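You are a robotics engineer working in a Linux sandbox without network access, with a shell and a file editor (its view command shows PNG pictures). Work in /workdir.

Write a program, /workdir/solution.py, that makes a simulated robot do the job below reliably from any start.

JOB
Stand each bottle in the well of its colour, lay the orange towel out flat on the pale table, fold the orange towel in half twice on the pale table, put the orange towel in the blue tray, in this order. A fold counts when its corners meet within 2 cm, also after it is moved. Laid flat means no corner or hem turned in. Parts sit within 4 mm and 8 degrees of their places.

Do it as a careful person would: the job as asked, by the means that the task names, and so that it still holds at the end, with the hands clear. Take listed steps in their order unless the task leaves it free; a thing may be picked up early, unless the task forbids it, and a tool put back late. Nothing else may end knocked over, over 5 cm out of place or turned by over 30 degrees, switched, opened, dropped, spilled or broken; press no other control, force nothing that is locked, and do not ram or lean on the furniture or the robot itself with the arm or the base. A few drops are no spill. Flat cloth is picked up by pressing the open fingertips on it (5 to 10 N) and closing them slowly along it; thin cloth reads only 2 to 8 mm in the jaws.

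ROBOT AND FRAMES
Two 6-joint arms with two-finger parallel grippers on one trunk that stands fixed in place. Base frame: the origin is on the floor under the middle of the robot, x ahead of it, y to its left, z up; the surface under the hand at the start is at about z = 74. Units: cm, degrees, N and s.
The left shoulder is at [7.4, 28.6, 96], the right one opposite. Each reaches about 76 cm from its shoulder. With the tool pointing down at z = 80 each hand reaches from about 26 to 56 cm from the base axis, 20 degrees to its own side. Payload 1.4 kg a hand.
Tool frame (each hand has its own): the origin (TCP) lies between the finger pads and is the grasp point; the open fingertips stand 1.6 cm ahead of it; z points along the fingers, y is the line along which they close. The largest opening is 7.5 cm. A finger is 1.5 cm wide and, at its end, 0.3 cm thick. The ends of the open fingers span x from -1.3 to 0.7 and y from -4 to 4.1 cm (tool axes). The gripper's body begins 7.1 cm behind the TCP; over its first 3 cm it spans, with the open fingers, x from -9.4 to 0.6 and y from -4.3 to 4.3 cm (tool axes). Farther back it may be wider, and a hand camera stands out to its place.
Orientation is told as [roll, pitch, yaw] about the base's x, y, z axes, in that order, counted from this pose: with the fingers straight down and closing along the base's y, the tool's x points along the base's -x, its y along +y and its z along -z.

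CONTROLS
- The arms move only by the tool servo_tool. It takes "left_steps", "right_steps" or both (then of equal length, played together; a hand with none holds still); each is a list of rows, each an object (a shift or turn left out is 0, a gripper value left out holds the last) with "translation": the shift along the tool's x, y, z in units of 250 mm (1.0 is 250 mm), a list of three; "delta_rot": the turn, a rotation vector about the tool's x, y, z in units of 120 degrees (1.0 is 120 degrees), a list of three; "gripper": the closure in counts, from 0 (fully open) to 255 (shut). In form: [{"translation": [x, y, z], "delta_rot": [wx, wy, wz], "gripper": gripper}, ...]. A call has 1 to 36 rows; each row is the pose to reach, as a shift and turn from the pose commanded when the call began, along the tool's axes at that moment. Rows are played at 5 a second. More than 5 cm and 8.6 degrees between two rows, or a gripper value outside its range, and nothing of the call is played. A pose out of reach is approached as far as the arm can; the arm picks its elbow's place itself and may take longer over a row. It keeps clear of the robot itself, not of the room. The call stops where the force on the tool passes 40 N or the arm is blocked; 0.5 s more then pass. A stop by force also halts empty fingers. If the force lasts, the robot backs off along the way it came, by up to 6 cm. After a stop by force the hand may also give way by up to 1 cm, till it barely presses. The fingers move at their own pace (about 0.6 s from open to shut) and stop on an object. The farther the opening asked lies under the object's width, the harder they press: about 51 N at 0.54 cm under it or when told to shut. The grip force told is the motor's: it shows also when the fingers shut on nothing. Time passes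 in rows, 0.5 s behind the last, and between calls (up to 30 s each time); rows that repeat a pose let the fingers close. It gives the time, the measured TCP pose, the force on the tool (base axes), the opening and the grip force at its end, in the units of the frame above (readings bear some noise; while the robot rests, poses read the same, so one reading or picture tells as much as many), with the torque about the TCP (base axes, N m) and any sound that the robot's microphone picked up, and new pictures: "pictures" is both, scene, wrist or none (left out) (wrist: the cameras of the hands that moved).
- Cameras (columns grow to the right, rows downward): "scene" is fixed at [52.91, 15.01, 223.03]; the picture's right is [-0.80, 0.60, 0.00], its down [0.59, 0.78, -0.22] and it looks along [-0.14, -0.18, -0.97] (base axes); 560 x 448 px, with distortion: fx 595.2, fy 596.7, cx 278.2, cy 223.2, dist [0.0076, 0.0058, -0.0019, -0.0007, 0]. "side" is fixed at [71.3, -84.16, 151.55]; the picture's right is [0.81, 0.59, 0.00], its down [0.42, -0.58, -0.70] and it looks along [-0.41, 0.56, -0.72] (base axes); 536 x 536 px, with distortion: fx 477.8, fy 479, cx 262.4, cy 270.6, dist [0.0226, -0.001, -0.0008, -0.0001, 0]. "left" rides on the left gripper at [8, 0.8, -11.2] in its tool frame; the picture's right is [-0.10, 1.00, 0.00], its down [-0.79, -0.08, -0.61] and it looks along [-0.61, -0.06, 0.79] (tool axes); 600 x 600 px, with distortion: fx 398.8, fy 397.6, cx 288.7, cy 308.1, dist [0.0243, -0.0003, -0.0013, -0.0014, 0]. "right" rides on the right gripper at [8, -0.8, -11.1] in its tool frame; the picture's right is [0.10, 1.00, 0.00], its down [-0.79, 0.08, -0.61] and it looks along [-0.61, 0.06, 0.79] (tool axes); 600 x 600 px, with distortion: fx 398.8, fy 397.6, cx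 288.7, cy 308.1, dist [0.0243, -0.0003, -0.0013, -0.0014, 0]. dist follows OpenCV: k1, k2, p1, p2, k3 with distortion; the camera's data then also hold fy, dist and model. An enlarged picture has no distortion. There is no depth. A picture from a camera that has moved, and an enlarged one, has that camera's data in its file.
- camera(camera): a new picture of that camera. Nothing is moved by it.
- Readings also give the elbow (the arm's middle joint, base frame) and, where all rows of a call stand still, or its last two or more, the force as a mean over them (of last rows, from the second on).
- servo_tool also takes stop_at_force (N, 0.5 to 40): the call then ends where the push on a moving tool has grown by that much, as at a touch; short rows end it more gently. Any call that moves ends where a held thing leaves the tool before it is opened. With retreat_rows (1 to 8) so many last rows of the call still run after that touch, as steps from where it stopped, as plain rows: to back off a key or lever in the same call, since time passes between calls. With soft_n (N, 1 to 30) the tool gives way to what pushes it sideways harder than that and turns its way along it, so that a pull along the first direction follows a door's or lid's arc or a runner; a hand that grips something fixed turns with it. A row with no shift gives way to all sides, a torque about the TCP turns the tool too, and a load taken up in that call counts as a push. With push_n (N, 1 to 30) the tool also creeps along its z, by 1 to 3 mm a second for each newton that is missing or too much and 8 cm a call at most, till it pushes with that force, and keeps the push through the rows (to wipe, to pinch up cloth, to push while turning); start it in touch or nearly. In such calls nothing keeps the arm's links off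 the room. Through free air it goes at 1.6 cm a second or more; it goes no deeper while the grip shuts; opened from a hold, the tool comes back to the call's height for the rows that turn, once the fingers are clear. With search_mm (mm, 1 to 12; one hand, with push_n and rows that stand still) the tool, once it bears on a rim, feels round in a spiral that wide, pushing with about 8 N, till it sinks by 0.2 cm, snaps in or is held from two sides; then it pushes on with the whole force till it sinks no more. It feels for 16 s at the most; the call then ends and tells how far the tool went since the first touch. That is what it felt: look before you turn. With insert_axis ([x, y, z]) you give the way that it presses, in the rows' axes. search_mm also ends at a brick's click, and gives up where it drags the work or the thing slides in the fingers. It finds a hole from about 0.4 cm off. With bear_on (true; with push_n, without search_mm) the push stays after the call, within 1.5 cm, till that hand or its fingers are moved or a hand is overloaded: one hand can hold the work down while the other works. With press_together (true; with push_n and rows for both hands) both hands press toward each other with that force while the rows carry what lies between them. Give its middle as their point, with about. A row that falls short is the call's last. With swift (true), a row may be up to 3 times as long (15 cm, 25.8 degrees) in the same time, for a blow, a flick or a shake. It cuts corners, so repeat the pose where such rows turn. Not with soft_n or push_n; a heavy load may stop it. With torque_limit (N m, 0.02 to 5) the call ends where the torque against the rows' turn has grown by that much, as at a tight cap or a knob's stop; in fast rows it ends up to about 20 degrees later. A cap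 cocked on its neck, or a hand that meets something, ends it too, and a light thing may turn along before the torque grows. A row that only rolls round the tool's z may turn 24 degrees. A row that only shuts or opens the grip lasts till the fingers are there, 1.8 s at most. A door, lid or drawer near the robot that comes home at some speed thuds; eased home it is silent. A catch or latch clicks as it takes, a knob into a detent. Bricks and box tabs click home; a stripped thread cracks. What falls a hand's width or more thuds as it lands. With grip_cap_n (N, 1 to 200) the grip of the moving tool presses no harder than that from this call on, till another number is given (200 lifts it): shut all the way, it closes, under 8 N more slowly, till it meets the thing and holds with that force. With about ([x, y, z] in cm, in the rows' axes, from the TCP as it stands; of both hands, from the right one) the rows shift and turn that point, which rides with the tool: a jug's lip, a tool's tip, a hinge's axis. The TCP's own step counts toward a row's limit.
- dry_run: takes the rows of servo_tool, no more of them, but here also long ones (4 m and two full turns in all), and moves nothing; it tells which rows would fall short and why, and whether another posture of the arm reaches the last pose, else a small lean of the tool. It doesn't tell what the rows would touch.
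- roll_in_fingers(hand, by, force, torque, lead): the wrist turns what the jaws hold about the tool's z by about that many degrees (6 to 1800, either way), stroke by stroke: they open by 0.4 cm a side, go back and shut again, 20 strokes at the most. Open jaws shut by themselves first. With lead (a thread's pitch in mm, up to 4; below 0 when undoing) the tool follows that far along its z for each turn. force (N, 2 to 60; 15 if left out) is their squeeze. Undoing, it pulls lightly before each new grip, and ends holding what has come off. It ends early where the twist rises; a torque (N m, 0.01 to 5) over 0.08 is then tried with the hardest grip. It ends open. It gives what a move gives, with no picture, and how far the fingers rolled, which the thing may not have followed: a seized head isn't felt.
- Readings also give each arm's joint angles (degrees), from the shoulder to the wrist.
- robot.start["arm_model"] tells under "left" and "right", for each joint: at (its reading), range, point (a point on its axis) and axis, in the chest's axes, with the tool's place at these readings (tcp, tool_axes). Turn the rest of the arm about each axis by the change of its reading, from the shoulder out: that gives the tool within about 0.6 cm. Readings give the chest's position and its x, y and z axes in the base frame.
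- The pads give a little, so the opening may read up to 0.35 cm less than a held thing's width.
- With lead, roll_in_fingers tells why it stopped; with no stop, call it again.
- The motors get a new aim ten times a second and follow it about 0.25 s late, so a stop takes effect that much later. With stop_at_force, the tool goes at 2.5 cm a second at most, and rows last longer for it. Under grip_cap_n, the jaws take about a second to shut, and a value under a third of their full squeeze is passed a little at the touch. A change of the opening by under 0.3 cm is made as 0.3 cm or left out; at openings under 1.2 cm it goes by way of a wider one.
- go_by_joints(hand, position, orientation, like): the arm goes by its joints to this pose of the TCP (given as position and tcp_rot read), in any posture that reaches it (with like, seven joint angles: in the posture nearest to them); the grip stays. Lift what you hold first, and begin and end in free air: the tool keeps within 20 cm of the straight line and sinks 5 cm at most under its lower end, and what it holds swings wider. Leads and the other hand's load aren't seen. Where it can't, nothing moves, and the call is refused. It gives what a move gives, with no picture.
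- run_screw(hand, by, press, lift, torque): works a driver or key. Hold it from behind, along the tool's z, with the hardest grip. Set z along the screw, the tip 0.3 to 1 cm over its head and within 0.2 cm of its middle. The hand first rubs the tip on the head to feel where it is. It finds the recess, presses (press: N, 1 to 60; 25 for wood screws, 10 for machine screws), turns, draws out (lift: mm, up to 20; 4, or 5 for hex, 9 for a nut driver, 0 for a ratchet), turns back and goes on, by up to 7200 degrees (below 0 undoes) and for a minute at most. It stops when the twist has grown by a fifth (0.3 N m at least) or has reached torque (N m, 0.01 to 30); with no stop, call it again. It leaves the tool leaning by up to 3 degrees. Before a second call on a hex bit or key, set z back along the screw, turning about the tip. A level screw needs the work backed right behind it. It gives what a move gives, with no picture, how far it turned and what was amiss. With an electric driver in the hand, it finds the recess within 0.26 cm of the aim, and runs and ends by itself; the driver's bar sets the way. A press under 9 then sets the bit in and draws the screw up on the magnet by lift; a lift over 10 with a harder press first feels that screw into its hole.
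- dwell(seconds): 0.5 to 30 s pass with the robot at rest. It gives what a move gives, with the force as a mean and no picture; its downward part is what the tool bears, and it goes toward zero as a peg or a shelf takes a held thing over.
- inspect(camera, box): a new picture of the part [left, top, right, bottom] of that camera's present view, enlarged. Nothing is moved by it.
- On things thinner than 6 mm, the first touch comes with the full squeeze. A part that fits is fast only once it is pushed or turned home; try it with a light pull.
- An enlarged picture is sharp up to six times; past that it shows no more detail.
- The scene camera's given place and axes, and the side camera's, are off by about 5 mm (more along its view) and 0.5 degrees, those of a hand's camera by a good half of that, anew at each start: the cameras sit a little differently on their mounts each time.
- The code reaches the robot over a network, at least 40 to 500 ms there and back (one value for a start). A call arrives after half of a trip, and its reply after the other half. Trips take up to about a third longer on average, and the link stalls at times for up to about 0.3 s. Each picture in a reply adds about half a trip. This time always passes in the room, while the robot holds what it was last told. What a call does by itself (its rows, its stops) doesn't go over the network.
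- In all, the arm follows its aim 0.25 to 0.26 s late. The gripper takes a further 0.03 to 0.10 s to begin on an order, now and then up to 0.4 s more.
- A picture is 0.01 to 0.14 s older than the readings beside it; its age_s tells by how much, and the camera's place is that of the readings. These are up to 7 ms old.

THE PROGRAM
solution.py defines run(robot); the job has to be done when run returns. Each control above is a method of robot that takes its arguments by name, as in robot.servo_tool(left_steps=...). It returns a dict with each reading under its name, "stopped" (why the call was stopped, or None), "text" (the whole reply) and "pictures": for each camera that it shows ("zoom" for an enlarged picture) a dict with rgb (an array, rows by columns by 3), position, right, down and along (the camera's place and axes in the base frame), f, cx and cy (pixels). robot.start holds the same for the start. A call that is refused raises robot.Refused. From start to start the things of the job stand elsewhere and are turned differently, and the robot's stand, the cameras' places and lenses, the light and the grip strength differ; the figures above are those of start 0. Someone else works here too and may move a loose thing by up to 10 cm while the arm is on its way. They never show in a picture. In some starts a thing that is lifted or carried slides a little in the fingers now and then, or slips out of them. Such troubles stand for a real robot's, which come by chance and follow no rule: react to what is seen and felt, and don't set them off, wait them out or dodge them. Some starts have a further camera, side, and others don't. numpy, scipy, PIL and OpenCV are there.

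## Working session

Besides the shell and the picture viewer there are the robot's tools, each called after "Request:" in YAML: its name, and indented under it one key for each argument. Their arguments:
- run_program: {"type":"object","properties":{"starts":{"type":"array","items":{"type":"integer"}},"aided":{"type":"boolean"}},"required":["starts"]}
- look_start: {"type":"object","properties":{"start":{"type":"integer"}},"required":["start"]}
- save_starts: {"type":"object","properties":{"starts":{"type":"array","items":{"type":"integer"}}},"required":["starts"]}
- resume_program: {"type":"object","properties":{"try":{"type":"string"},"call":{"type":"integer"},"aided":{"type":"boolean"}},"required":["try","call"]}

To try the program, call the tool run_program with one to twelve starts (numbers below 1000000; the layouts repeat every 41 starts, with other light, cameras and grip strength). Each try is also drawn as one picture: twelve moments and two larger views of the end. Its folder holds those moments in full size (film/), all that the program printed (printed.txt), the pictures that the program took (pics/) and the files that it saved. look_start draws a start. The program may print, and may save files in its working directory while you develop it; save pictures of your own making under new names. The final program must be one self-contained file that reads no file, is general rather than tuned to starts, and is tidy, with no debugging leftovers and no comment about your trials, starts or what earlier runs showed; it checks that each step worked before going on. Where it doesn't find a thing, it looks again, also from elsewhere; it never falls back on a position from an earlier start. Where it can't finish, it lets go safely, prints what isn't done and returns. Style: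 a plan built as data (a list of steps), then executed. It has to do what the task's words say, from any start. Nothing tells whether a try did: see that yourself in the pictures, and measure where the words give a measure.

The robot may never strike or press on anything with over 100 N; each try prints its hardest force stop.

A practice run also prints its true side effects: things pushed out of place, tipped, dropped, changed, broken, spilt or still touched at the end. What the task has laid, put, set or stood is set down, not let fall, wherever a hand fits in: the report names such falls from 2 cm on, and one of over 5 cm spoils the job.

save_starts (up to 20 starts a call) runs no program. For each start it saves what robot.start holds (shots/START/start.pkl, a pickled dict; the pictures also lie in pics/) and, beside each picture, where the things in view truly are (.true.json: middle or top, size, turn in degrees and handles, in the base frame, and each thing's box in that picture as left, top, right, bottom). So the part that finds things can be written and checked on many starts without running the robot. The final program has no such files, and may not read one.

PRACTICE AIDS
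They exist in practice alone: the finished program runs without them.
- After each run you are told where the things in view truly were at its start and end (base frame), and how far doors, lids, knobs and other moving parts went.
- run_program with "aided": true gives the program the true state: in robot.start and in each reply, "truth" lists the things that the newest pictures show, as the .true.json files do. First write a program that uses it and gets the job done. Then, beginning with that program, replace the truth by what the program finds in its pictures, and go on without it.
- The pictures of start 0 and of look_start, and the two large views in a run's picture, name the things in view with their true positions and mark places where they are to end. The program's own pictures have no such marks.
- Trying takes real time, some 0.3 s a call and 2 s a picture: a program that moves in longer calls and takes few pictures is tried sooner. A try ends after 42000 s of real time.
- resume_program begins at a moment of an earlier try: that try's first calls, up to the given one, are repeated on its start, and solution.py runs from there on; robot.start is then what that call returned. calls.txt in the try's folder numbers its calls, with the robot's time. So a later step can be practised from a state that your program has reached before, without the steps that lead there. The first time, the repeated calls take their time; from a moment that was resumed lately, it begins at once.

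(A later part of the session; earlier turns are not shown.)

```bash
cd /workdir; grep "take corners" runs/071_start6/log.txt | tail -1 | cut -c1-220; cat > dev/h11.py <<'E'
import sys; sys.path.insert(0,'/workdir/dev')
from v import *
from sol import *
np.set_printoptions(precision=1,suppress=True,linewidth=200)
V=views('071_start6');v=[x for x in V if x.n==356][0]
print([ (x.n,x.truth['blue tray']['centre'],x.truth['blue tray']['yaw']) for x in V if 345<x.n<370])
s=[x for x in V if x.n<356 and x.name=='scene'][-2];tray=find_tray(s,np.zeros(s.rgb.shape[:2],bool));print(tray.p,bearing(tray.R[:,0]))
for h in HANDS:
  p=shifted(v.tools[h],-5*UP);print(h,p.p,p.R,inverse(h,p))
  c,r=arm_balls(h,p,hand_balls(6.7));g=box_distance(slab(tray,TRAY_SIZE,.5),c)-r
  for k in np.argsort(g)[:3]: print('tray',k,c[k],r[k],g[k])
  g=c[:,2]-r-74
  for k in 36+np.argsort(g[36:])[:3]: print('table',k,c[k],r[k],g[k])
  g=box_distance(OWN_BODY[0],c)-r;k=g.argmin();print('plate',k,c[k],g[k])
montage([x.rgb for x in V if x.n in(355,356,362)],3,'/workdir/viz/a.jpg',None,560)
E
python3 dev/h11.py
```

```text
[352 607s] take corners 4.1 {'left': (np.float64(-93.0), array([ 0.11, -0.11, -0.99])), 'right': (np.float64(-91.0), array([ 0.12,  0.58, -0.8 ]))}
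[(351, [44.5, -43.5, 75.7], -110.0), (352, [44.5, -43.5, 75.7], -110.0), (355, [44.5, -43.5, 75.7], -110.0), (356, [44.5, -43.5, 75.7], -110.0), (362, [47.6, -43.0, 75.7], -112.0), (369, [47.6, -43.0, 75.7], -112.0)]
[ 43.3 -44.   74. ] -20.486658333119397
left [28.8  0.2 76.2] [[ 0.1  1.   0.1]
 [ 1.  -0.  -0.1]
 [-0.1  0.1 -1. ]] [-57.4  37.7 106.8  26.8   1.9 -35.9]
tray 44 [30.6 -7.1 84.7] 1.5 19.99058970034888
tray 43 [27.5 -6.9 84.4] 1.5 20.468519010460483
tray 42 [24.4 -6.8 84. ] 1.5 21.351716375413563
table 36 [24.8  0.4 83.3] 1.5 7.769931352583583
table 37 [27.9  0.2 83.6] 1.5 8.128199201271542
table 39 [24.6 -3.2 83.6] 1.5 8.14487081071104
plate 34 [23.6 -4.3 80.1] 5.825203973869906
right [ 28.1 -16.4  76.3] [[-0.   1.   0.1]
 [ 0.8 -0.   0.6]
 [ 0.6  0.1 -0.8]] [  1.1  28.1 155.  -12.3  35.3 -94.5]
tray 44 [ 30.5 -27.3  78. ] 1.5 0.06854794751007631
tray 43 [ 27.5 -27.2  77.7] 1.5 2.779068970066067
tray 41 [ 30.4 -24.4  80.1] 1.5 2.8555712735009537
table 42 [ 24.4 -27.   77.3] 1.5 1.8098695928982949
table 43 [ 27.5 -27.2  77.7] 1.5 2.162891705823256
table 44 [ 30.5 -27.3  78. ] 1.5 2.515913818748217
plate 30 [ 23.2 -18.8  78.8] 5.443843067830425
```

View /workdir/viz/a.jpg

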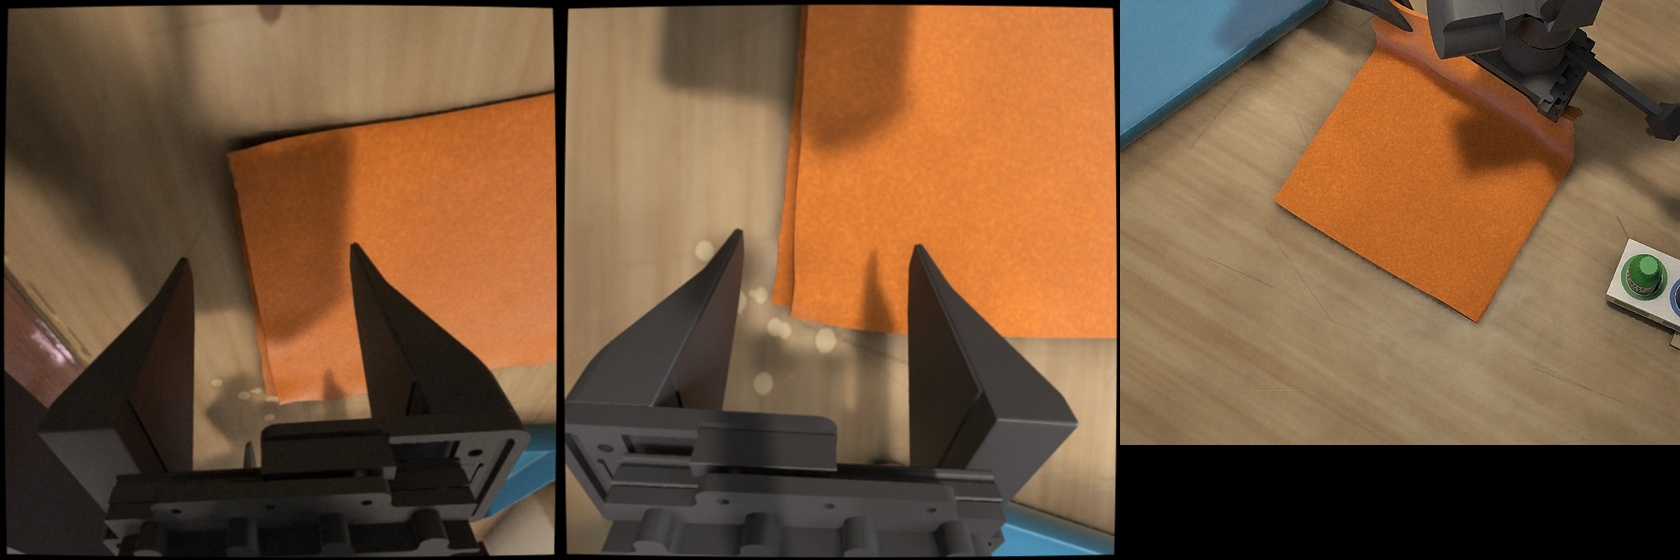

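```bash
cd /workdir; grep -h "level pose" runs/06[6-9]*/log.txt runs/07*/log.txt | awk '{n=NF; if ($(n-1)>100) print $5, $(n-3)}' | sort | uniq -c | sort -k2,2 -k3,3n | awk '{printf "%s%s:%s ", substr($2,1,1),$3,$1}'; echo; grep -h "TROUBLE\|MISHAP\|BARRED" runs/06[6-9]*/log.txt runs/070*/log.txt | sed 's/^\[[^]]*\] //; s/row [0-9]*/row/' | cut -c1-110 | sort | uniq -c | sort -rn | head -20; grep -v "   mv\|  carry\|confirm\|TRUE" runs/071_start9/log.txt | awk '/find the towel/{f=1} f' | sed 's/np.float64//g' | cut -c1-170 | head -120
```

```text
l-120.0:20 l-110.0:37 l-100.0:20 l0.0:4 l10.0:7 r-30.0:1 r-10.0:1 r80.0:1 r90.0:17 r100.0:12 
     50 TROUBLE the towel cannot be slid from where it lies
     13 TROUBLE the towel's corners are out of reach
      9 TROUBLE the towel's hem is out of reach
      8 TROUBLE a layer of the towel was left behind
      7 TROUBLE the right hand holds no cloth
      7 TROUBLE no tip of the towel is in reach
      3 TROUBLE pat the arms are in each other's way
      2 MISHAP stopped in row (right hand): the held thing left the tool; the commanded pose is now the measured one
      2 MISHAP no tip of the towel is in reach
      2 BARRED out of reach
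      1 TROUBLE the left hand holds no cloth
      1 TROUBLE stopped in row (right hand): the held thing left the tool; the commanded pose is now the measured one
      1 TROUBLE stopped in row (right hand): the force on the tool passed its limit at 51 N (the readings are from aft
      1 TROUBLE stopped in row (right hand): the force on the tool passed its limit at 44 N (the readings are from aft
      1 TROUBLE stopped in row (right hand): the force on the tool passed its limit at 40 N (the readings are from aft
      1 TROUBLE pat no pat
      1 MISHAP the left hand holds no cloth
[133 213s] STEP find the towel and the tray 1
[134 213s] tray 0.14 [ 37.36 -57.75  74.  ] 25.33
[135 213s] TOWEL area 350.16 at [ 31.78 -21.28] 16.36 sides [22.43 20.97 16.07 12.47] ragged 4.34 flaws [40.4, 24.8, 33.3, 1.0, 14.3, 88.1, 10.9, 2.9, 76.6, 7.7, 0.7, 2.4
[135 213s] STEP lay the towel out flat 1
[135 213s] tip right [ 30.99 -30.59  75.4 ] 35 0.06
[142 240s] level pose left [37.91 -9.21 91.75] -60.0 72.0 0.0 0.2
[144 247s] level pose left [38.11 -9.1  97.01] -70.0 72.0 0.0 0.05
[146 250s] lowest [ -0.01   0.04 -41.51] 0.0 [ 0.31 -0.95  0.09]
[146 250s] level pose left [37.89 -9.17 99.24] -30.0 72.0 0.0 0.56
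[148 253s] lowest [ -0.38   1.18 -41.6 ] 0.02 [ 0.87 -0.5   0.  ]
[148 253s] level pose left [ 37.53  -8.03 101.04] 10.0 74.0 165.0 2.04
[162 293s] tip left [ 48.85 -11.13  75.4 ] 160 inf
[162 293s] tip left [ 48.96 -14.06  75.4 ] -129 3.76
[169 312s] level pose right [38.23 -9.23 92.13] 60.0 72.0 0.0 0.62
[171 316s] lowest [ -2.79   1.14 -50.91] 0.01 [ 0.38  0.92 -0.05]
[171 316s] level pose right [35.44 -8.09 90.21] 10.0 59.0 0.0 2.73
[173 320s] lowest [ -0.96   5.69 -51.15] 0.03 [ 0.94  0.32 -0.09]
[173 320s] level pose right [37.27 -3.53 91.88] 100.0 74.0 165.0 3.48
[186 360s] MISHAP no tip of the towel is in reach
[187 367s] level pose right [38.11 -9.51 92.05] 60.0 72.0 0.0 0.6
[189 372s] lowest [ -2.71   1.12 -50.87] 0.01 [ 0.38  0.92 -0.05]
[189 372s] level pose right [35.4  -8.38 90.18] 10.0 59.0 0.0 2.76
[191 376s] lowest [ -0.34   6.9  -51.19] 0.04 [ 0.93  0.35 -0.09]
[191 376s] level pose right [37.76 -2.6  91.76] 100.0 74.0 165.0 3.72
[204 412s] MISHAP no tip of the towel is in reach
[205 419s] level pose right [38.   -9.61 92.02] 60.0 72.0 0.0 0.6
[207 424s] lowest [ -2.84   1.16 -50.95] 0.01 [ 0.38  0.92 -0.05]
[207 424s] level pose right [35.16 -8.45 90.08] 10.0 59.0 0.0 2.79
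[209 428s] lowest [ -0.57   6.79 -51.24] 0.03 [ 0.93  0.35 -0.08]
[209 428s] level pose right [37.43 -2.82 91.68] 100.0 74.0 165.0 3.71
[216 444s] level pose right [37.99 -9.6  92.07] 60.0 72.0 0.0 0.91
[218 450s] lowest [ -2.74   1.14 -51.08] 0.01 [ 0.38  0.92 -0.05]
[218 450s] level pose right [35.25 -8.46 89.99] 10.0 59.0 0.0 2.78
[220 454s] lowest [ -0.49   6.62 -51.37] 0.04 [ 0.93  0.35 -0.09]
[220 454s] level pose right [37.5  -2.99 92.3 ] 100.0 74.0 165.0 3.67
[233 491s] MISHAP no tip of the towel is in reach
[233 491s] TROUBLE no tip of the towel is in reach
[239 501s] tray 0.13 [ 37.37 -57.73  74.  ] 25.38
[240 501s] TOWEL area 513.89 at [ 40.17 -16.97] -44.62 sides [ 0.51 40.24 14.97 46.17] ragged 4.8 flaws [9.9, 8.4, 21.4, 7.5, 8.7, 24.0]
[240 501s] STEP lay the towel out flat 2
[240 501s] tip right [ 49.41 -30.2   75.4 ] 67 0.04
[247 526s] level pose left [37.75 -9.48 91.92] -60.0 72.0 0.0 0.24
[249 533s] level pose left [ 33.41 -10.69  97.66] -80.0 72.0 0.0 0.1
[251 536s] lowest [ -5.47  -1.34 -39.68] 0.0 [ 0.11 -0.98  0.14]
[251 536s] level pose left [ 32.28 -10.82 101.24] -30.0 72.0 0.0 0.75
[253 540s] lowest [ -4.82  -7.31 -38.84] 0.03 [ 0.76 -0.64  0.03]
[253 540s] level pose left [ 32.93 -16.79 103.98] 0.0 67.0 165.0 1.4
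[257 551s] MISHAP out of reach
[259 562s] level pose left [37.7  -9.41 91.99] -70.0 72.0 0.0 0.25
[261 567s] level pose left [34.15 -9.87 97.67] -80.0 72.0 0.0 0.04
[263 570s] lowest [ -4.64  -0.59 -39.72] 0.0 [ 0.11 -0.99  0.13]
[263 570s] level pose left [ 33.06  -9.99 101.27] -30.0 72.0 0.0 0.75
[265 574s] lowest [ -3.96  -7.24 -38.84] 0.04 [ 0.75 -0.66  0.03]
[265 574s] level pose left [ 33.74 -16.65 104.05] 0.0 74.0 150.0 1.67
[269 583s] MISHAP out of reach
[271 594s] level pose left [37.73 -9.39 91.88] -70.0 72.0 0.0 0.25
[273 598s] level pose left [34.54 -9.89 97.57] -80.0 72.0 0.0 0.04
[275 601s] lowest [ -4.06  -0.6  -39.74] 0.0 [ 0.11 -0.99  0.13]
[275 601s] level pose left [ 33.68  -9.99 101.14] -30.0 72.0 0.0 0.74
[277 605s] lowest [ -3.34  -7.18 -38.93] 0.05 [ 0.75 -0.66  0.03]
[277 605s] level pose left [ 34.39 -16.57 103.86] 0.0 74.0 150.0 1.81
[281 615s] MISHAP out of reach
[281 615s] TROUBLE out of reach
[288 638s] tray 0.66 [ 37.35 -57.78  74.  ] 25.29
[289 638s] TOWEL area 440.34 at [ 47.1  -34.17] -21.57 sides [31.56 12.97 20.75 16.48] ragged 4.15 flaws [15.0, 10.9, 0.5, 8.0, 9.5]
[289 638s] STEP lay the towel out flat 3
[289 638s] tip left [ 55.45 -28.99  75.4 ] -155 inf
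[289 638s] tip left [ 55.6  -30.15  75.4 ] -111 inf
[289 638s] tip left [ 54.53 -28.58  75.4 ] 166 inf
[289 638s] tip left [ 53.5  -29.55  75.4 ] -107 inf
[289 638s] tip left [ 54.08 -30.78  75.4 ] 163 inf
[289 638s] tip right [ 55.45 -28.99  75.4 ] -155 2.71
```

```bash
cd /workdir; awk -F'[][ ]' '$2>=176 && $2<=186 || $2>=254 && $2<=258' runs/071_start9/log.txt | cut -c1-250; python3 - <<'E'
import sys; sys.path.insert(0,'/workdir/dev')
from v import *
import sol
from sol import *
ims=[];lab=[]
for r,ns in (('071_start9',(186,204,233)),('071_start12',(252,270))):
  for v in views(r):
    if v.n in ns and v.name=='scene':
        g=Grid((12,-50),(72,14),0.12);im=v.from_above(v.rgb,g)
        o=find_towel(v,lambda p:np.any([hidden_by(h,v.tools[h],v.pose.p,p) for h in HANDS],axis=0))
        for c in find_corners(o): cv2.circle(im,tuple(g.pixel(c.point).astype(int)),8,(0,255,255),2)
        for c in v.truth['orange towel']['own_corners']: cv2.circle(im,tuple(g.pixel(np.array(c)).astype(int)),4,(255,0,255),-1)
        for p in o.points[~o.sure]: cv2.circle(im,tuple(g.pixel(p).astype(int)),1,(255,0,0),-1)
        ims.append(im[::-1,::-1]);lab.append(r[-3:]+' %d'%v.n)
montage(ims,3,'/workdir/viz/a.jpg',lab)
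E
```

```text
[176 333s]    mv r tip [36.91 -1.67 91.26] err [-0.06  0.08 -0.09] 0.41 F [-0.3 -0.1  0.1] w 0.37   
[177 334s]   carry [('l', array([ 38. , -11.5, 136. ]), array([ -0., -30., -15.])), ('r', array([ 38.  , -36.59,  96.9 ]), array([15., -0., -0.]))] 0.87
[177 334s]   carry [('l', array([ 36.  ,   5.73, 116.45]), array([ -0., -30., -15.])), ('r', array([ 36.  , -40.73, 116.45]), array([ -0., -15., -15.]))] 1.37
[177 334s]   carry [('l', array([38.  ,  1.59, 96.9 ]), array([  0.,   0., -15.])), ('r', array([ 38. , -23.5, 136. ]), array([ 15., -15.,  15.]))] 0.49
[178 341s]    mv l tip [38.12  2.37 97.3 ] err [0.12 0.74 0.39] 1.63 F [-1.3 -0.2 -0.1] w 0.31   
[178 341s]    mv r tip [ 37.88 -23.52 135.5 ] err [-0.12 -0.02 -0.48] 0.82 F [-0.5  0.  -2.4] w 0.31   
[178 341s]   carry [('l', array([32. , -5.5, 83. ]), array([0., 0., 0.])), ('r', array([ 24.5, -29.5, 120.5]), array([ -4., -14.,   0.]))] 0.4
[179 344s]    mv l tip [32.5  -4.69 83.26] err [0.48 0.79 0.25] 1.18 F [-1.5  0.4 -0.7] w 0.31   
[179 344s]    mv r tip [ 24.45 -29.49 120.25] err [-0.05  0.   -0.24] 0.22 F [ 0.2  1.3 -1.9] w 0.31   
[179 344s]   carry [('l', array([32. , -5.5, 83. ]), array([0., 0., 0.])), ('r', array([ 26. , -29.5, 119.5]), array([ -4., -15.,  -0.]))] 0.06
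[179 344s]   carry [('l', array([32. , -5.5, 83. ]), array([0., 0., 0.])), ('r', array([ 41. , -29.5, 112.5]), array([0., 0., 0.]))] 0.1
[180 348s]    mv l tip [32.51 -4.69 83.25] err [0.49 0.79 0.24] 1.18 F [-1.2  1.2  0.1] w 0.31   
[180 348s]    mv r tip [ 40.91 -29.35 112.32] err [-0.09  0.15 -0.18] 0.35 F [-2.5  0.4 -4.2] w 0.31   
[180 348s]   carry [('l', array([32. , -5.5, 83. ]), array([0., 0., 0.])), ('r', array([ 49. , -29.5, 103. ]), array([0., 0., 0.]))] 0.06
[180 348s]   carry [('l', array([32. , -5.5, 83. ]), array([0., 0., 0.])), ('r', array([ 56. , -29.5,  92. ]), array([0., 0., 0.]))] 0.06
[180 348s]   carry [('l', array([32. , -5.5, 83. ]), array([0., 0., 0.])), ('r', array([ 60. , -29.5,  80. ]), array([0., 0., 0.]))] 0.06
[181 352s]    mv l tip [32.51 -4.7  83.25] err [0.49 0.78 0.24] 1.18 F [-0.9  0.7 -0.4] w 0.31   
[181 352s]    mv r tip [ 60.05 -29.37  80.06] err [0.05 0.12 0.05] 0.61 F [-2.7 -0.2  1. ] w 0.31   
[182 354s]    mv r tip [ 61.54 -27.69  81.47] err [0.18 0.19 0.11] 0.75 F [-2.9 -0.8  0.9] w 5.46   
[183 356s]    mv r tip [ 62.97 -27.74  85.22] err [ 0.11  0.15 -0.14] 0.57 F [ 0.4  0.3 -1.7] w 5.46   
[184 357s]    mv r tip [ 62.96 -27.67  87.91] err [ 0.1   0.22 -0.09] 0.64 F [ 0.3  0.6 -2.1] w 5.46   
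[185 360s]    mv r tip [ 22.97 -49.86  97.75] err [ 0.24  0.05 -0.28] 0.54 F [ 2.  -1.9  0.6] w 5.46   
[186 360s] MISHAP no tip of the towel is in reach
[186 360s]   carry [('l', array([ 38.  ,  -9.62, 112.12]), array([-30.,   0.,   0.]))] 0.53
[186 360s]   carry [('l', array([ 38.  ,  -9.62, 141.  ]), array([-15., -15., -15.]))] 2.15
[254 545s]    mv l tip [ 24.8  -11.86 103.57] err [-0.59  4.99  2.97] 46.32 F [-0.4  0.3  0.9] w 7.48   ['left hand out of reach, approached as far as the arm can: row 18 (row 18: the arm would meet the other arm; short by 0.8 cm and 7.0 degrees)']
[255 546s]    mv l tip [ 24.8  -11.86 103.56] err [-0.59  4.99  2.96] 46.32 F [ 0.4  0.7 -0.1] w 7.48   ['left hand out of reach, approached as far as the arm can: row 1 (row 1: the arm would meet the other arm; short by 0.9 cm and 8.0 degrees)']
[256 547s]    mv l tip [ 24.8  -11.86 103.57] err [-0.59  4.99  2.96] 46.23 F [0.5 1.  0.7] w 7.48   ['left hand out of reach, approached as far as the arm can: row 1 (row 1: the arm would meet the other arm; short by 0.9 cm and 8.0 degrees)']
[257 551s]    mv l tip [ 20.68  -4.03 104.87] err [0.05 0.06 0.04] 0.53 F [-0.7 -2.7  0.7] w 7.48   
[257 551s] MISHAP out of reach
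[258 559s]    mv l tip [ 22.27  28.27 144.1 ] err [ 0.1  -0.03  0.18] 0.26 F [-0.3 -0.8 -1. ] w 7.48   
[258 559s]   carry [('r', array([ 38.  ,  -9.62, 140.93]), array([ -0., -45.,  15.]))] 0.85
[258 559s]   carry [('r', array([ 38.  ,  -9.62, 141.  ]), array([15.,  0.,  0.]))] 0.37
```

View /workdir/viz/a.jpg

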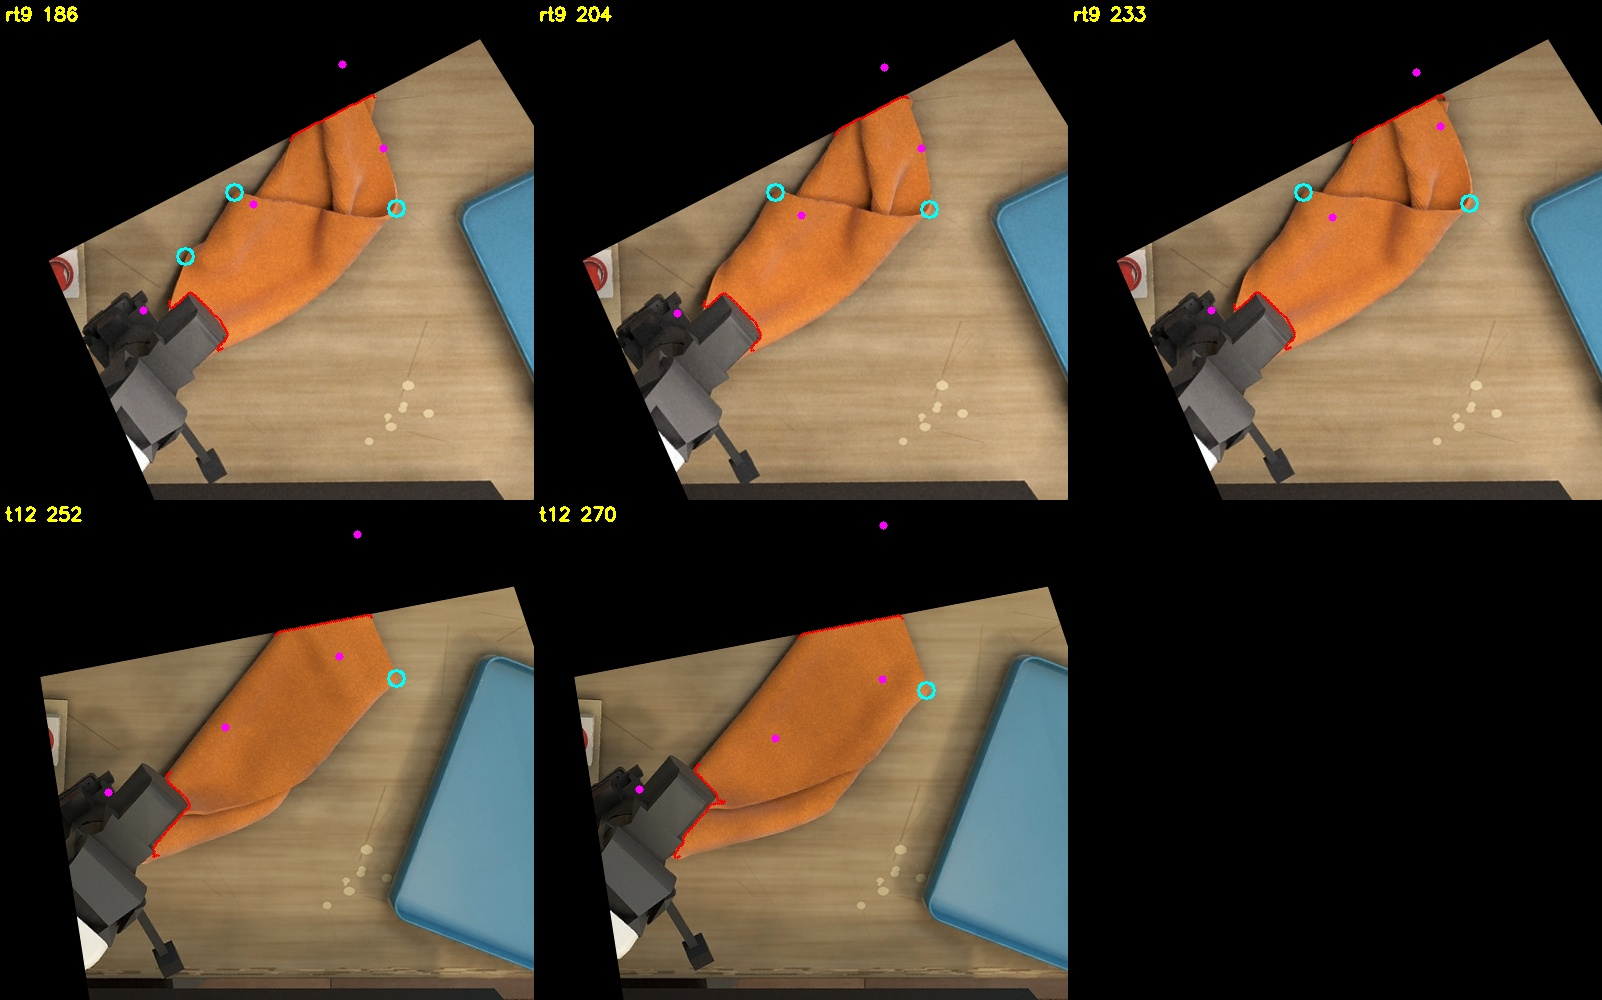

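```bash
cd /workdir; cp -r src src_bak071
python3 - <<'E'
import sys; sys.path.insert(0,'/workdir/dev')
from ed import *
sub('p2_reach','Box = namedtuple("Box", "pose half rounding")','# berth is the further room that a hand\'s bulk leaves, as its shape is known less well than the fingers\'.\nBox = namedtuple("Box", "pose half rounding berth", defaults=[0.0])')
sub('p2_reach','''    gaps = [box_distance(box, centres) - radii for box in OWN_BODY + obstacles]
    gaps.append((centres[..., 2] - TABLE_Z - radii)[..., -7 - len(HAND_BULK):])''','''    bulk = np.arange(len(radii), 0, -1) <= 7 + len(HAND_BULK)
    gaps = [box_distance(box, centres) - radii - box.berth * bulk for box in OWN_BODY + obstacles]
    gaps.append((centres[..., 2] - TABLE_Z - radii)[..., bulk])''')
fn('p4_see','coloured','''def coloured(view, colour, strength=1.0):
    hue, tolerance, least = HUES[colour]
    tints = tint(view)
    return (abs(wrapped(bearing(tints) - hue)) < tolerance) & (norm(tints) > strength * least)
''')
fn('p4_see','shows_seated','''def shows_seated(view, room, colour):
    """Whether a bottle's top shows over its well, if only palely where it glints."""
    top = placed(room.over_well(colour, -WELL_DEPTH), np.vstack([circle(1, 6.1), circle(0.6, 7.5)]))
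    return sample(coloured(view, colour, 0.45), view.pixel(top)).mean() > 0.75
''')
sub('p4_see','"""The pose of the board under the holder, from its four faint edges."""','"""The pose of the board along which the holder lies, from its four faint edges."""')
sub('p4_see','for yaw in np.arange(0, 180, 2):','for yaw in bearing(holder.pose.R[:, 0]) + np.arange(-36, 37, 1.5):')
sub('p4_see','''def slab(pose, size, rounding=0.0):
    return Box(shifted(pose, size[2] / 2 * UP), size / 2 - rounding, rounding)''','''def slab(pose, size, rounding=0.0, berth=0.0):
    return Box(shifted(pose, size[2] / 2 * UP), size / 2 - rounding, rounding, berth)''')
sub('p4_see','''        boxes = {colour: Box(Pose(placed(bottle, 4 * UP), bottle.R), 2.8 * UP, BOTTLE_RADIUS)
''','''        berth = 1.2 * all(map(self.seated, COLOURS))
        boxes = {colour: Box(Pose(placed(bottle, 4 * UP), bottle.R), 2.8 * UP, BOTTLE_RADIUS, berth)
''')
sub('p4_see','slab(self.tray, TRAY_SIZE, 0.5)','slab(self.tray, TRAY_SIZE, 0.5, 0.8)')
sub('p5_bottles','''def dark(view):
    return morph((view.rgb * view.balance).max(-1) < 75, cv2.MORPH_OPEN, 2)
''','''def colourless(view):
    """Where a view shows the dark fingers, deep shade or a label."""
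    dark = (view.rgb * view.balance).max(-1) < 75
    return morph(dark | (norm(tint(view)) < 0.17), cv2.MORPH_OPEN, 2)
''')
sub('p5_bottles','[dark(view) & ~mask]','[colourless(view) & ~mask]')
E
python3 dev/build.py all; cat > dev/h12.py <<'E'
import sys,re; sys.path.insert(0,'/workdir/dev')
from v import *
from sol import *
import sol
np.set_printoptions(precision=2,suppress=True,linewidth=200,floatmode='fixed',sign=' ')
sol.dbg=lambda *a:0;sol.dbg_bottle=lambda *a:0
E=[];S=[]
for d in sorted(glob.glob('/workdir/runs/071*')):
    r=os.path.basename(d);L=open(d+'/log.txt').read()
    ns=[int(m) for m in re.findall(r'\[(\d+) \d+s\] holder fit',L)];room=Room();k=0
    bg={int(m[0]):m[1:] for m in re.findall(r'\[(\d+) \d+s\] before grip (\w+) (\S+) (.*)',L)}
    for v in views(r):
        th=v.truth.get('white bottle holder')
        if v.name=='scene' and v.n in ns and k<6:
            room.holder=find_holder(v);k+=1
            if k==1:
                b=room.board=find_board(v,room.holder);tb=v.truth.get('small project board');off=room.holder.pose.p-th['centre'];off[2]=0
                print(r,'board err',(b.p-off-np.array(tb['centre']))[:2],'%.0f'%((bearing(b.R[:,0])-tb['yaw']+90)%180-90))
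        elif v.name=='scene' and room.holder and v.K[0,0]<700 and all(abs(v.truth[c+' treatment bottle']['centre'][2]-79.4)<.15 for c in COLOURS):
            S.append((r,v.n,[round(float(sample(coloured(v,c,.45),v.pixel(placed(room.over_well(c, -WELL_DEPTH), np.vstack([circle(1, 6.1), circle(0.6, 7.5)])))).mean()),2) for c in COLOURS]))
        if v.n in bg and v.name!='scene':
            c=bg[v.n][0];t=v.truth[c+' treatment bottle']
            if t['tilt']<10: room.bottles={c:frame(np.array(t['centre'])+off-4*UP,0)}
            else: continue
            m,p=see_bottle(v,room,c);E.append((m,*(p.p-room.bottles[c].p)[:2]))
            if m>.2 or float(bg[v.n][1])>.2: print('   ',v.n,bg[v.n],'%.2f'%m,p.p-room.bottles[c].p)
E=np.array(E);print(E.mean(0),E.std(0),abs(E).max(0))
print(len(S),[s for s in S if min(s[2])<.85])
E
python3 dev/h12.py
```

```text
2603 lines
071_start1 board err [ 0.05 -0.01] 0
    142 ('green', '0.23', '[0.04 0.06 0.  ]') 0.22 [-0.13 -0.16  0.00]
071_start10 board err [-1.00 -0.09] 1
    26 ('red', '0.23', '[ 0.09 -0.05  0.  ]') 0.15 [ 0.24 -0.13  0.00]
    60 ('green', '0.48', '[ 0.11 -0.14  0.  ]') 0.48 [ 0.17 -0.18  0.00]
071_start11 board err [ 0.01 -0.05] 1
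    27 ('red', '0.21', '[ 0.1  -0.37  0.  ]') 0.17 [-0.19 -0.37  0.00]
071_start12 board err [ 0.20  0.01] -1
    99 ('red', '0.69', '[-0.31 -0.15  0.  ]') 0.29 [ 0.04 -0.10  0.00]
    104 ('red', '0.68', '[-0.04 -0.54  0.  ]') 0.29 [-0.01 -0.28  0.00]
    151 ('red', '0.71', '[-0.03 -0.49  0.  ]') 0.41 [-0.05 -0.20  0.00]
    156 ('red', '0.69', '[-0.03 -0.38  0.  ]') 0.50 [ 0.01 -0.14  0.00]
    161 ('red', '0.69', '[-0.02 -0.42  0.  ]') 0.41 [ 0.01 -0.17  0.00]
    166 ('red', '0.71', '[-0.05 -0.42  0.  ]') 0.18 [-0.06 -0.28  0.00]
    171 ('red', '0.71', '[-0.05 -0.41  0.  ]') 0.31 [-0.01 -0.15  0.00]
    176 ('red', '0.21', '[-0.01 -0.28  0.  ]') 0.32 [-0.02 -0.15  0.00]
071_start13 board err [ 0.00 -0.02] 0
071_start2 board err [ 0.30  1.19] -3
    65 ('green', '0.55', '[ 0.19 -0.07  0.  ]') 0.44 [ 0.16  0.23  0.00]
071_start3 board err [ 0.35 -0.26] 3
    111 ('red', '0.7', '[-0.14 -0.53  0.  ]') 0.10 [ 0.48 -0.59  0.00]
    159 ('red', '0.66', '[ 0.03 -0.19  0.  ]') 0.46 [ 0.52 -0.54  0.00]
071_start4 board err [ 0.20 -0.00] -1
071_start5 board err [ 0.11  0.12] -1
    82 ('red', '0.31', '[-0.09  0.12  0.  ]') 0.22 [ 0.12  0.17  0.00]
071_start6 board err [ 0.19 -0.07] -0
071_start7 board err [ 0.48 -0.19] -3
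071_start9 board err [ 0.01 -0.03] 1
[ 0.12  0.08 -0.07] [ 0.12  0.27  0.31] [ 0.50  1.02  1.15]
92 [('071_start5', 219, [0.0, 0.0, 0.0, 0.0, 0.0]), ('071_start5', 237, [0.0, 0.0, 0.0, 0.0, 0.0]), ('071_start5', 299, [0.0, 0.0, 0.0, 0.0, 0.0])]
```

```bash
cd /workdir && wc -l src/p*.py && cat src/p9_job.py
```

```text
   516 src/p1_base.py
   195 src/p2_reach.py
   150 src/p3_calibrate.py
   291 src/p4_see.py
   334 src/p5_bottles.py
   106 src/p6_towel_see.py
   204 src/p7_cloth.py
   646 src/p8_towel.py
    83 src/p9_job.py
    23 src/pat.py
  2548 total
# ---------------------------------------------------------------- the job

# act makes one attempt and looks at its outcome, done judges that outcome, recover makes ready for
# another attempt after a mishap, and needs is the step whose outcome this one builds on.
Step = namedtuple("Step", "name act done recover attempts needs")


def recover_bottles(rig, room):
    if not holds_bottle(rig, room):
        room.held = None
        rig.set_jaws(HANDS, 3.9, grip_cap_n=200)
    survey_bench(rig, room)
    if room.held:
        park_bottle(rig, room)


def recover_towel(rig, room):
    """Lay down whatever cloth the hands still hold, and look at it afresh."""
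    hands = holding(rig)
    if hands:
        lane, arms = plan_lane(room.obstacles())[1], rig.arms
        tips = np.array([arms[hand].tip for hand in hands])
        for hand in set(HANDS) - set(hands):
            rig.set_jaws([hand], 5.0)
            raise_hands(rig, room.obstacles(), [hand])
        drop = tips[:, 2].max() - TABLE_Z - 3.5
        with contextlib.suppress(Trouble):
            if drop > 20 and len(hands) == 1:
                make_way(rig, opposite(hands[0]), room.obstacles())
            way = placed(lane, [30, 0, 0]) - tips.mean(0) if drop > 20 else 0
            carry(rig, [({hand: Pose(at_height(tip + way * along, tip[2] - drop * down), arms[hand].aim.R)
                          for hand, tip in zip(hands, tips)}, 40) for along, down in ((0.7, 0.3), (1, 1))],
                  room.obstacles(but=["tray"]), speed=12)
    rig.set_jaws(HANDS, 5.0)
    survey_towel(rig, room)


def build_plan():
    """The steps of the job, in their order."""
    ready = Step("calibrate the arms and the cameras", calibrate, lambda room: room.calibrated,
                 lambda rig, room: raise_hands(rig, []), 3, None)
    bench = Step("find the bottles' holder", survey_bench, lambda room: room.holder,
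                 recover_bottles, 3, ready)
    bottles = Step("stand each bottle in its well", seat_next_bottle, all_seated,
                   recover_bottles, 30, bench)
    found = Step("find the towel and the tray", survey_towel, lambda room: room.towel and room.tray,
                 recover_towel, 3, bottles)
    roomy = Step("make room for the towel", make_room, lambda room: room.tray and spare_room(room) > 3.6,
                 recover_towel, 2, found)
    flat = Step("lay the towel out flat", flatten_towel, lies_flat, recover_towel, 30, found)
    halved = Step("fold the towel in half", halve_towel, is_halved, recover_towel, 16, flat)
    turned = Step("turn the halved towel", turn_towel, is_turned, recover_towel, 10, halved)
    quartered = Step("fold the towel in half again", quarter_towel, is_quartered, recover_towel, 8, turned)
    stowed = Step("put the towel in the tray", put_in_tray, is_stowed, recover_towel, 8, quartered)
    tidy = Step("put the tray back", lambda rig, room: push_tray(rig, room, -room.tray_shift),
                lambda room: abs(room.tray_shift) < 2, recover_towel, 3, None)
    return [ready, bench, bottles, found, roomy, flat, halved, turned, quartered, stowed, tidy]


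def carry_out(rig, room, step):
    """Attempt a step until it is done, making good the steps that it builds on if need be."""
    while not step.done(room):
        if room.tries[step.name] >= step.attempts or step.needs and not carry_out(rig, room, step.needs):
            return False
        room.tries[step.name] += 1
        dbg("STEP", step.name, room.tries[step.name]); dbg_cap(60 if "flat" in step.name else 200)  #dbg
        for action in (step.act, step.recover, step.recover, step.recover):
            try:
                action(rig, room)
                break
            except Trouble as trouble:
                print(f"{step.name}: {trouble}")
                dbg("TROUBLE", trouble)  #dbg
    return True


def run(robot):
    rig, room, undone = Rig(robot), Room(), []
    for step in build_plan():
        if step.needs in undone or not carry_out(rig, room, step):
            undone.append(step)
    print("Not done: " + "; ".join(step.name for step in undone) if undone else "The job is done.")
```

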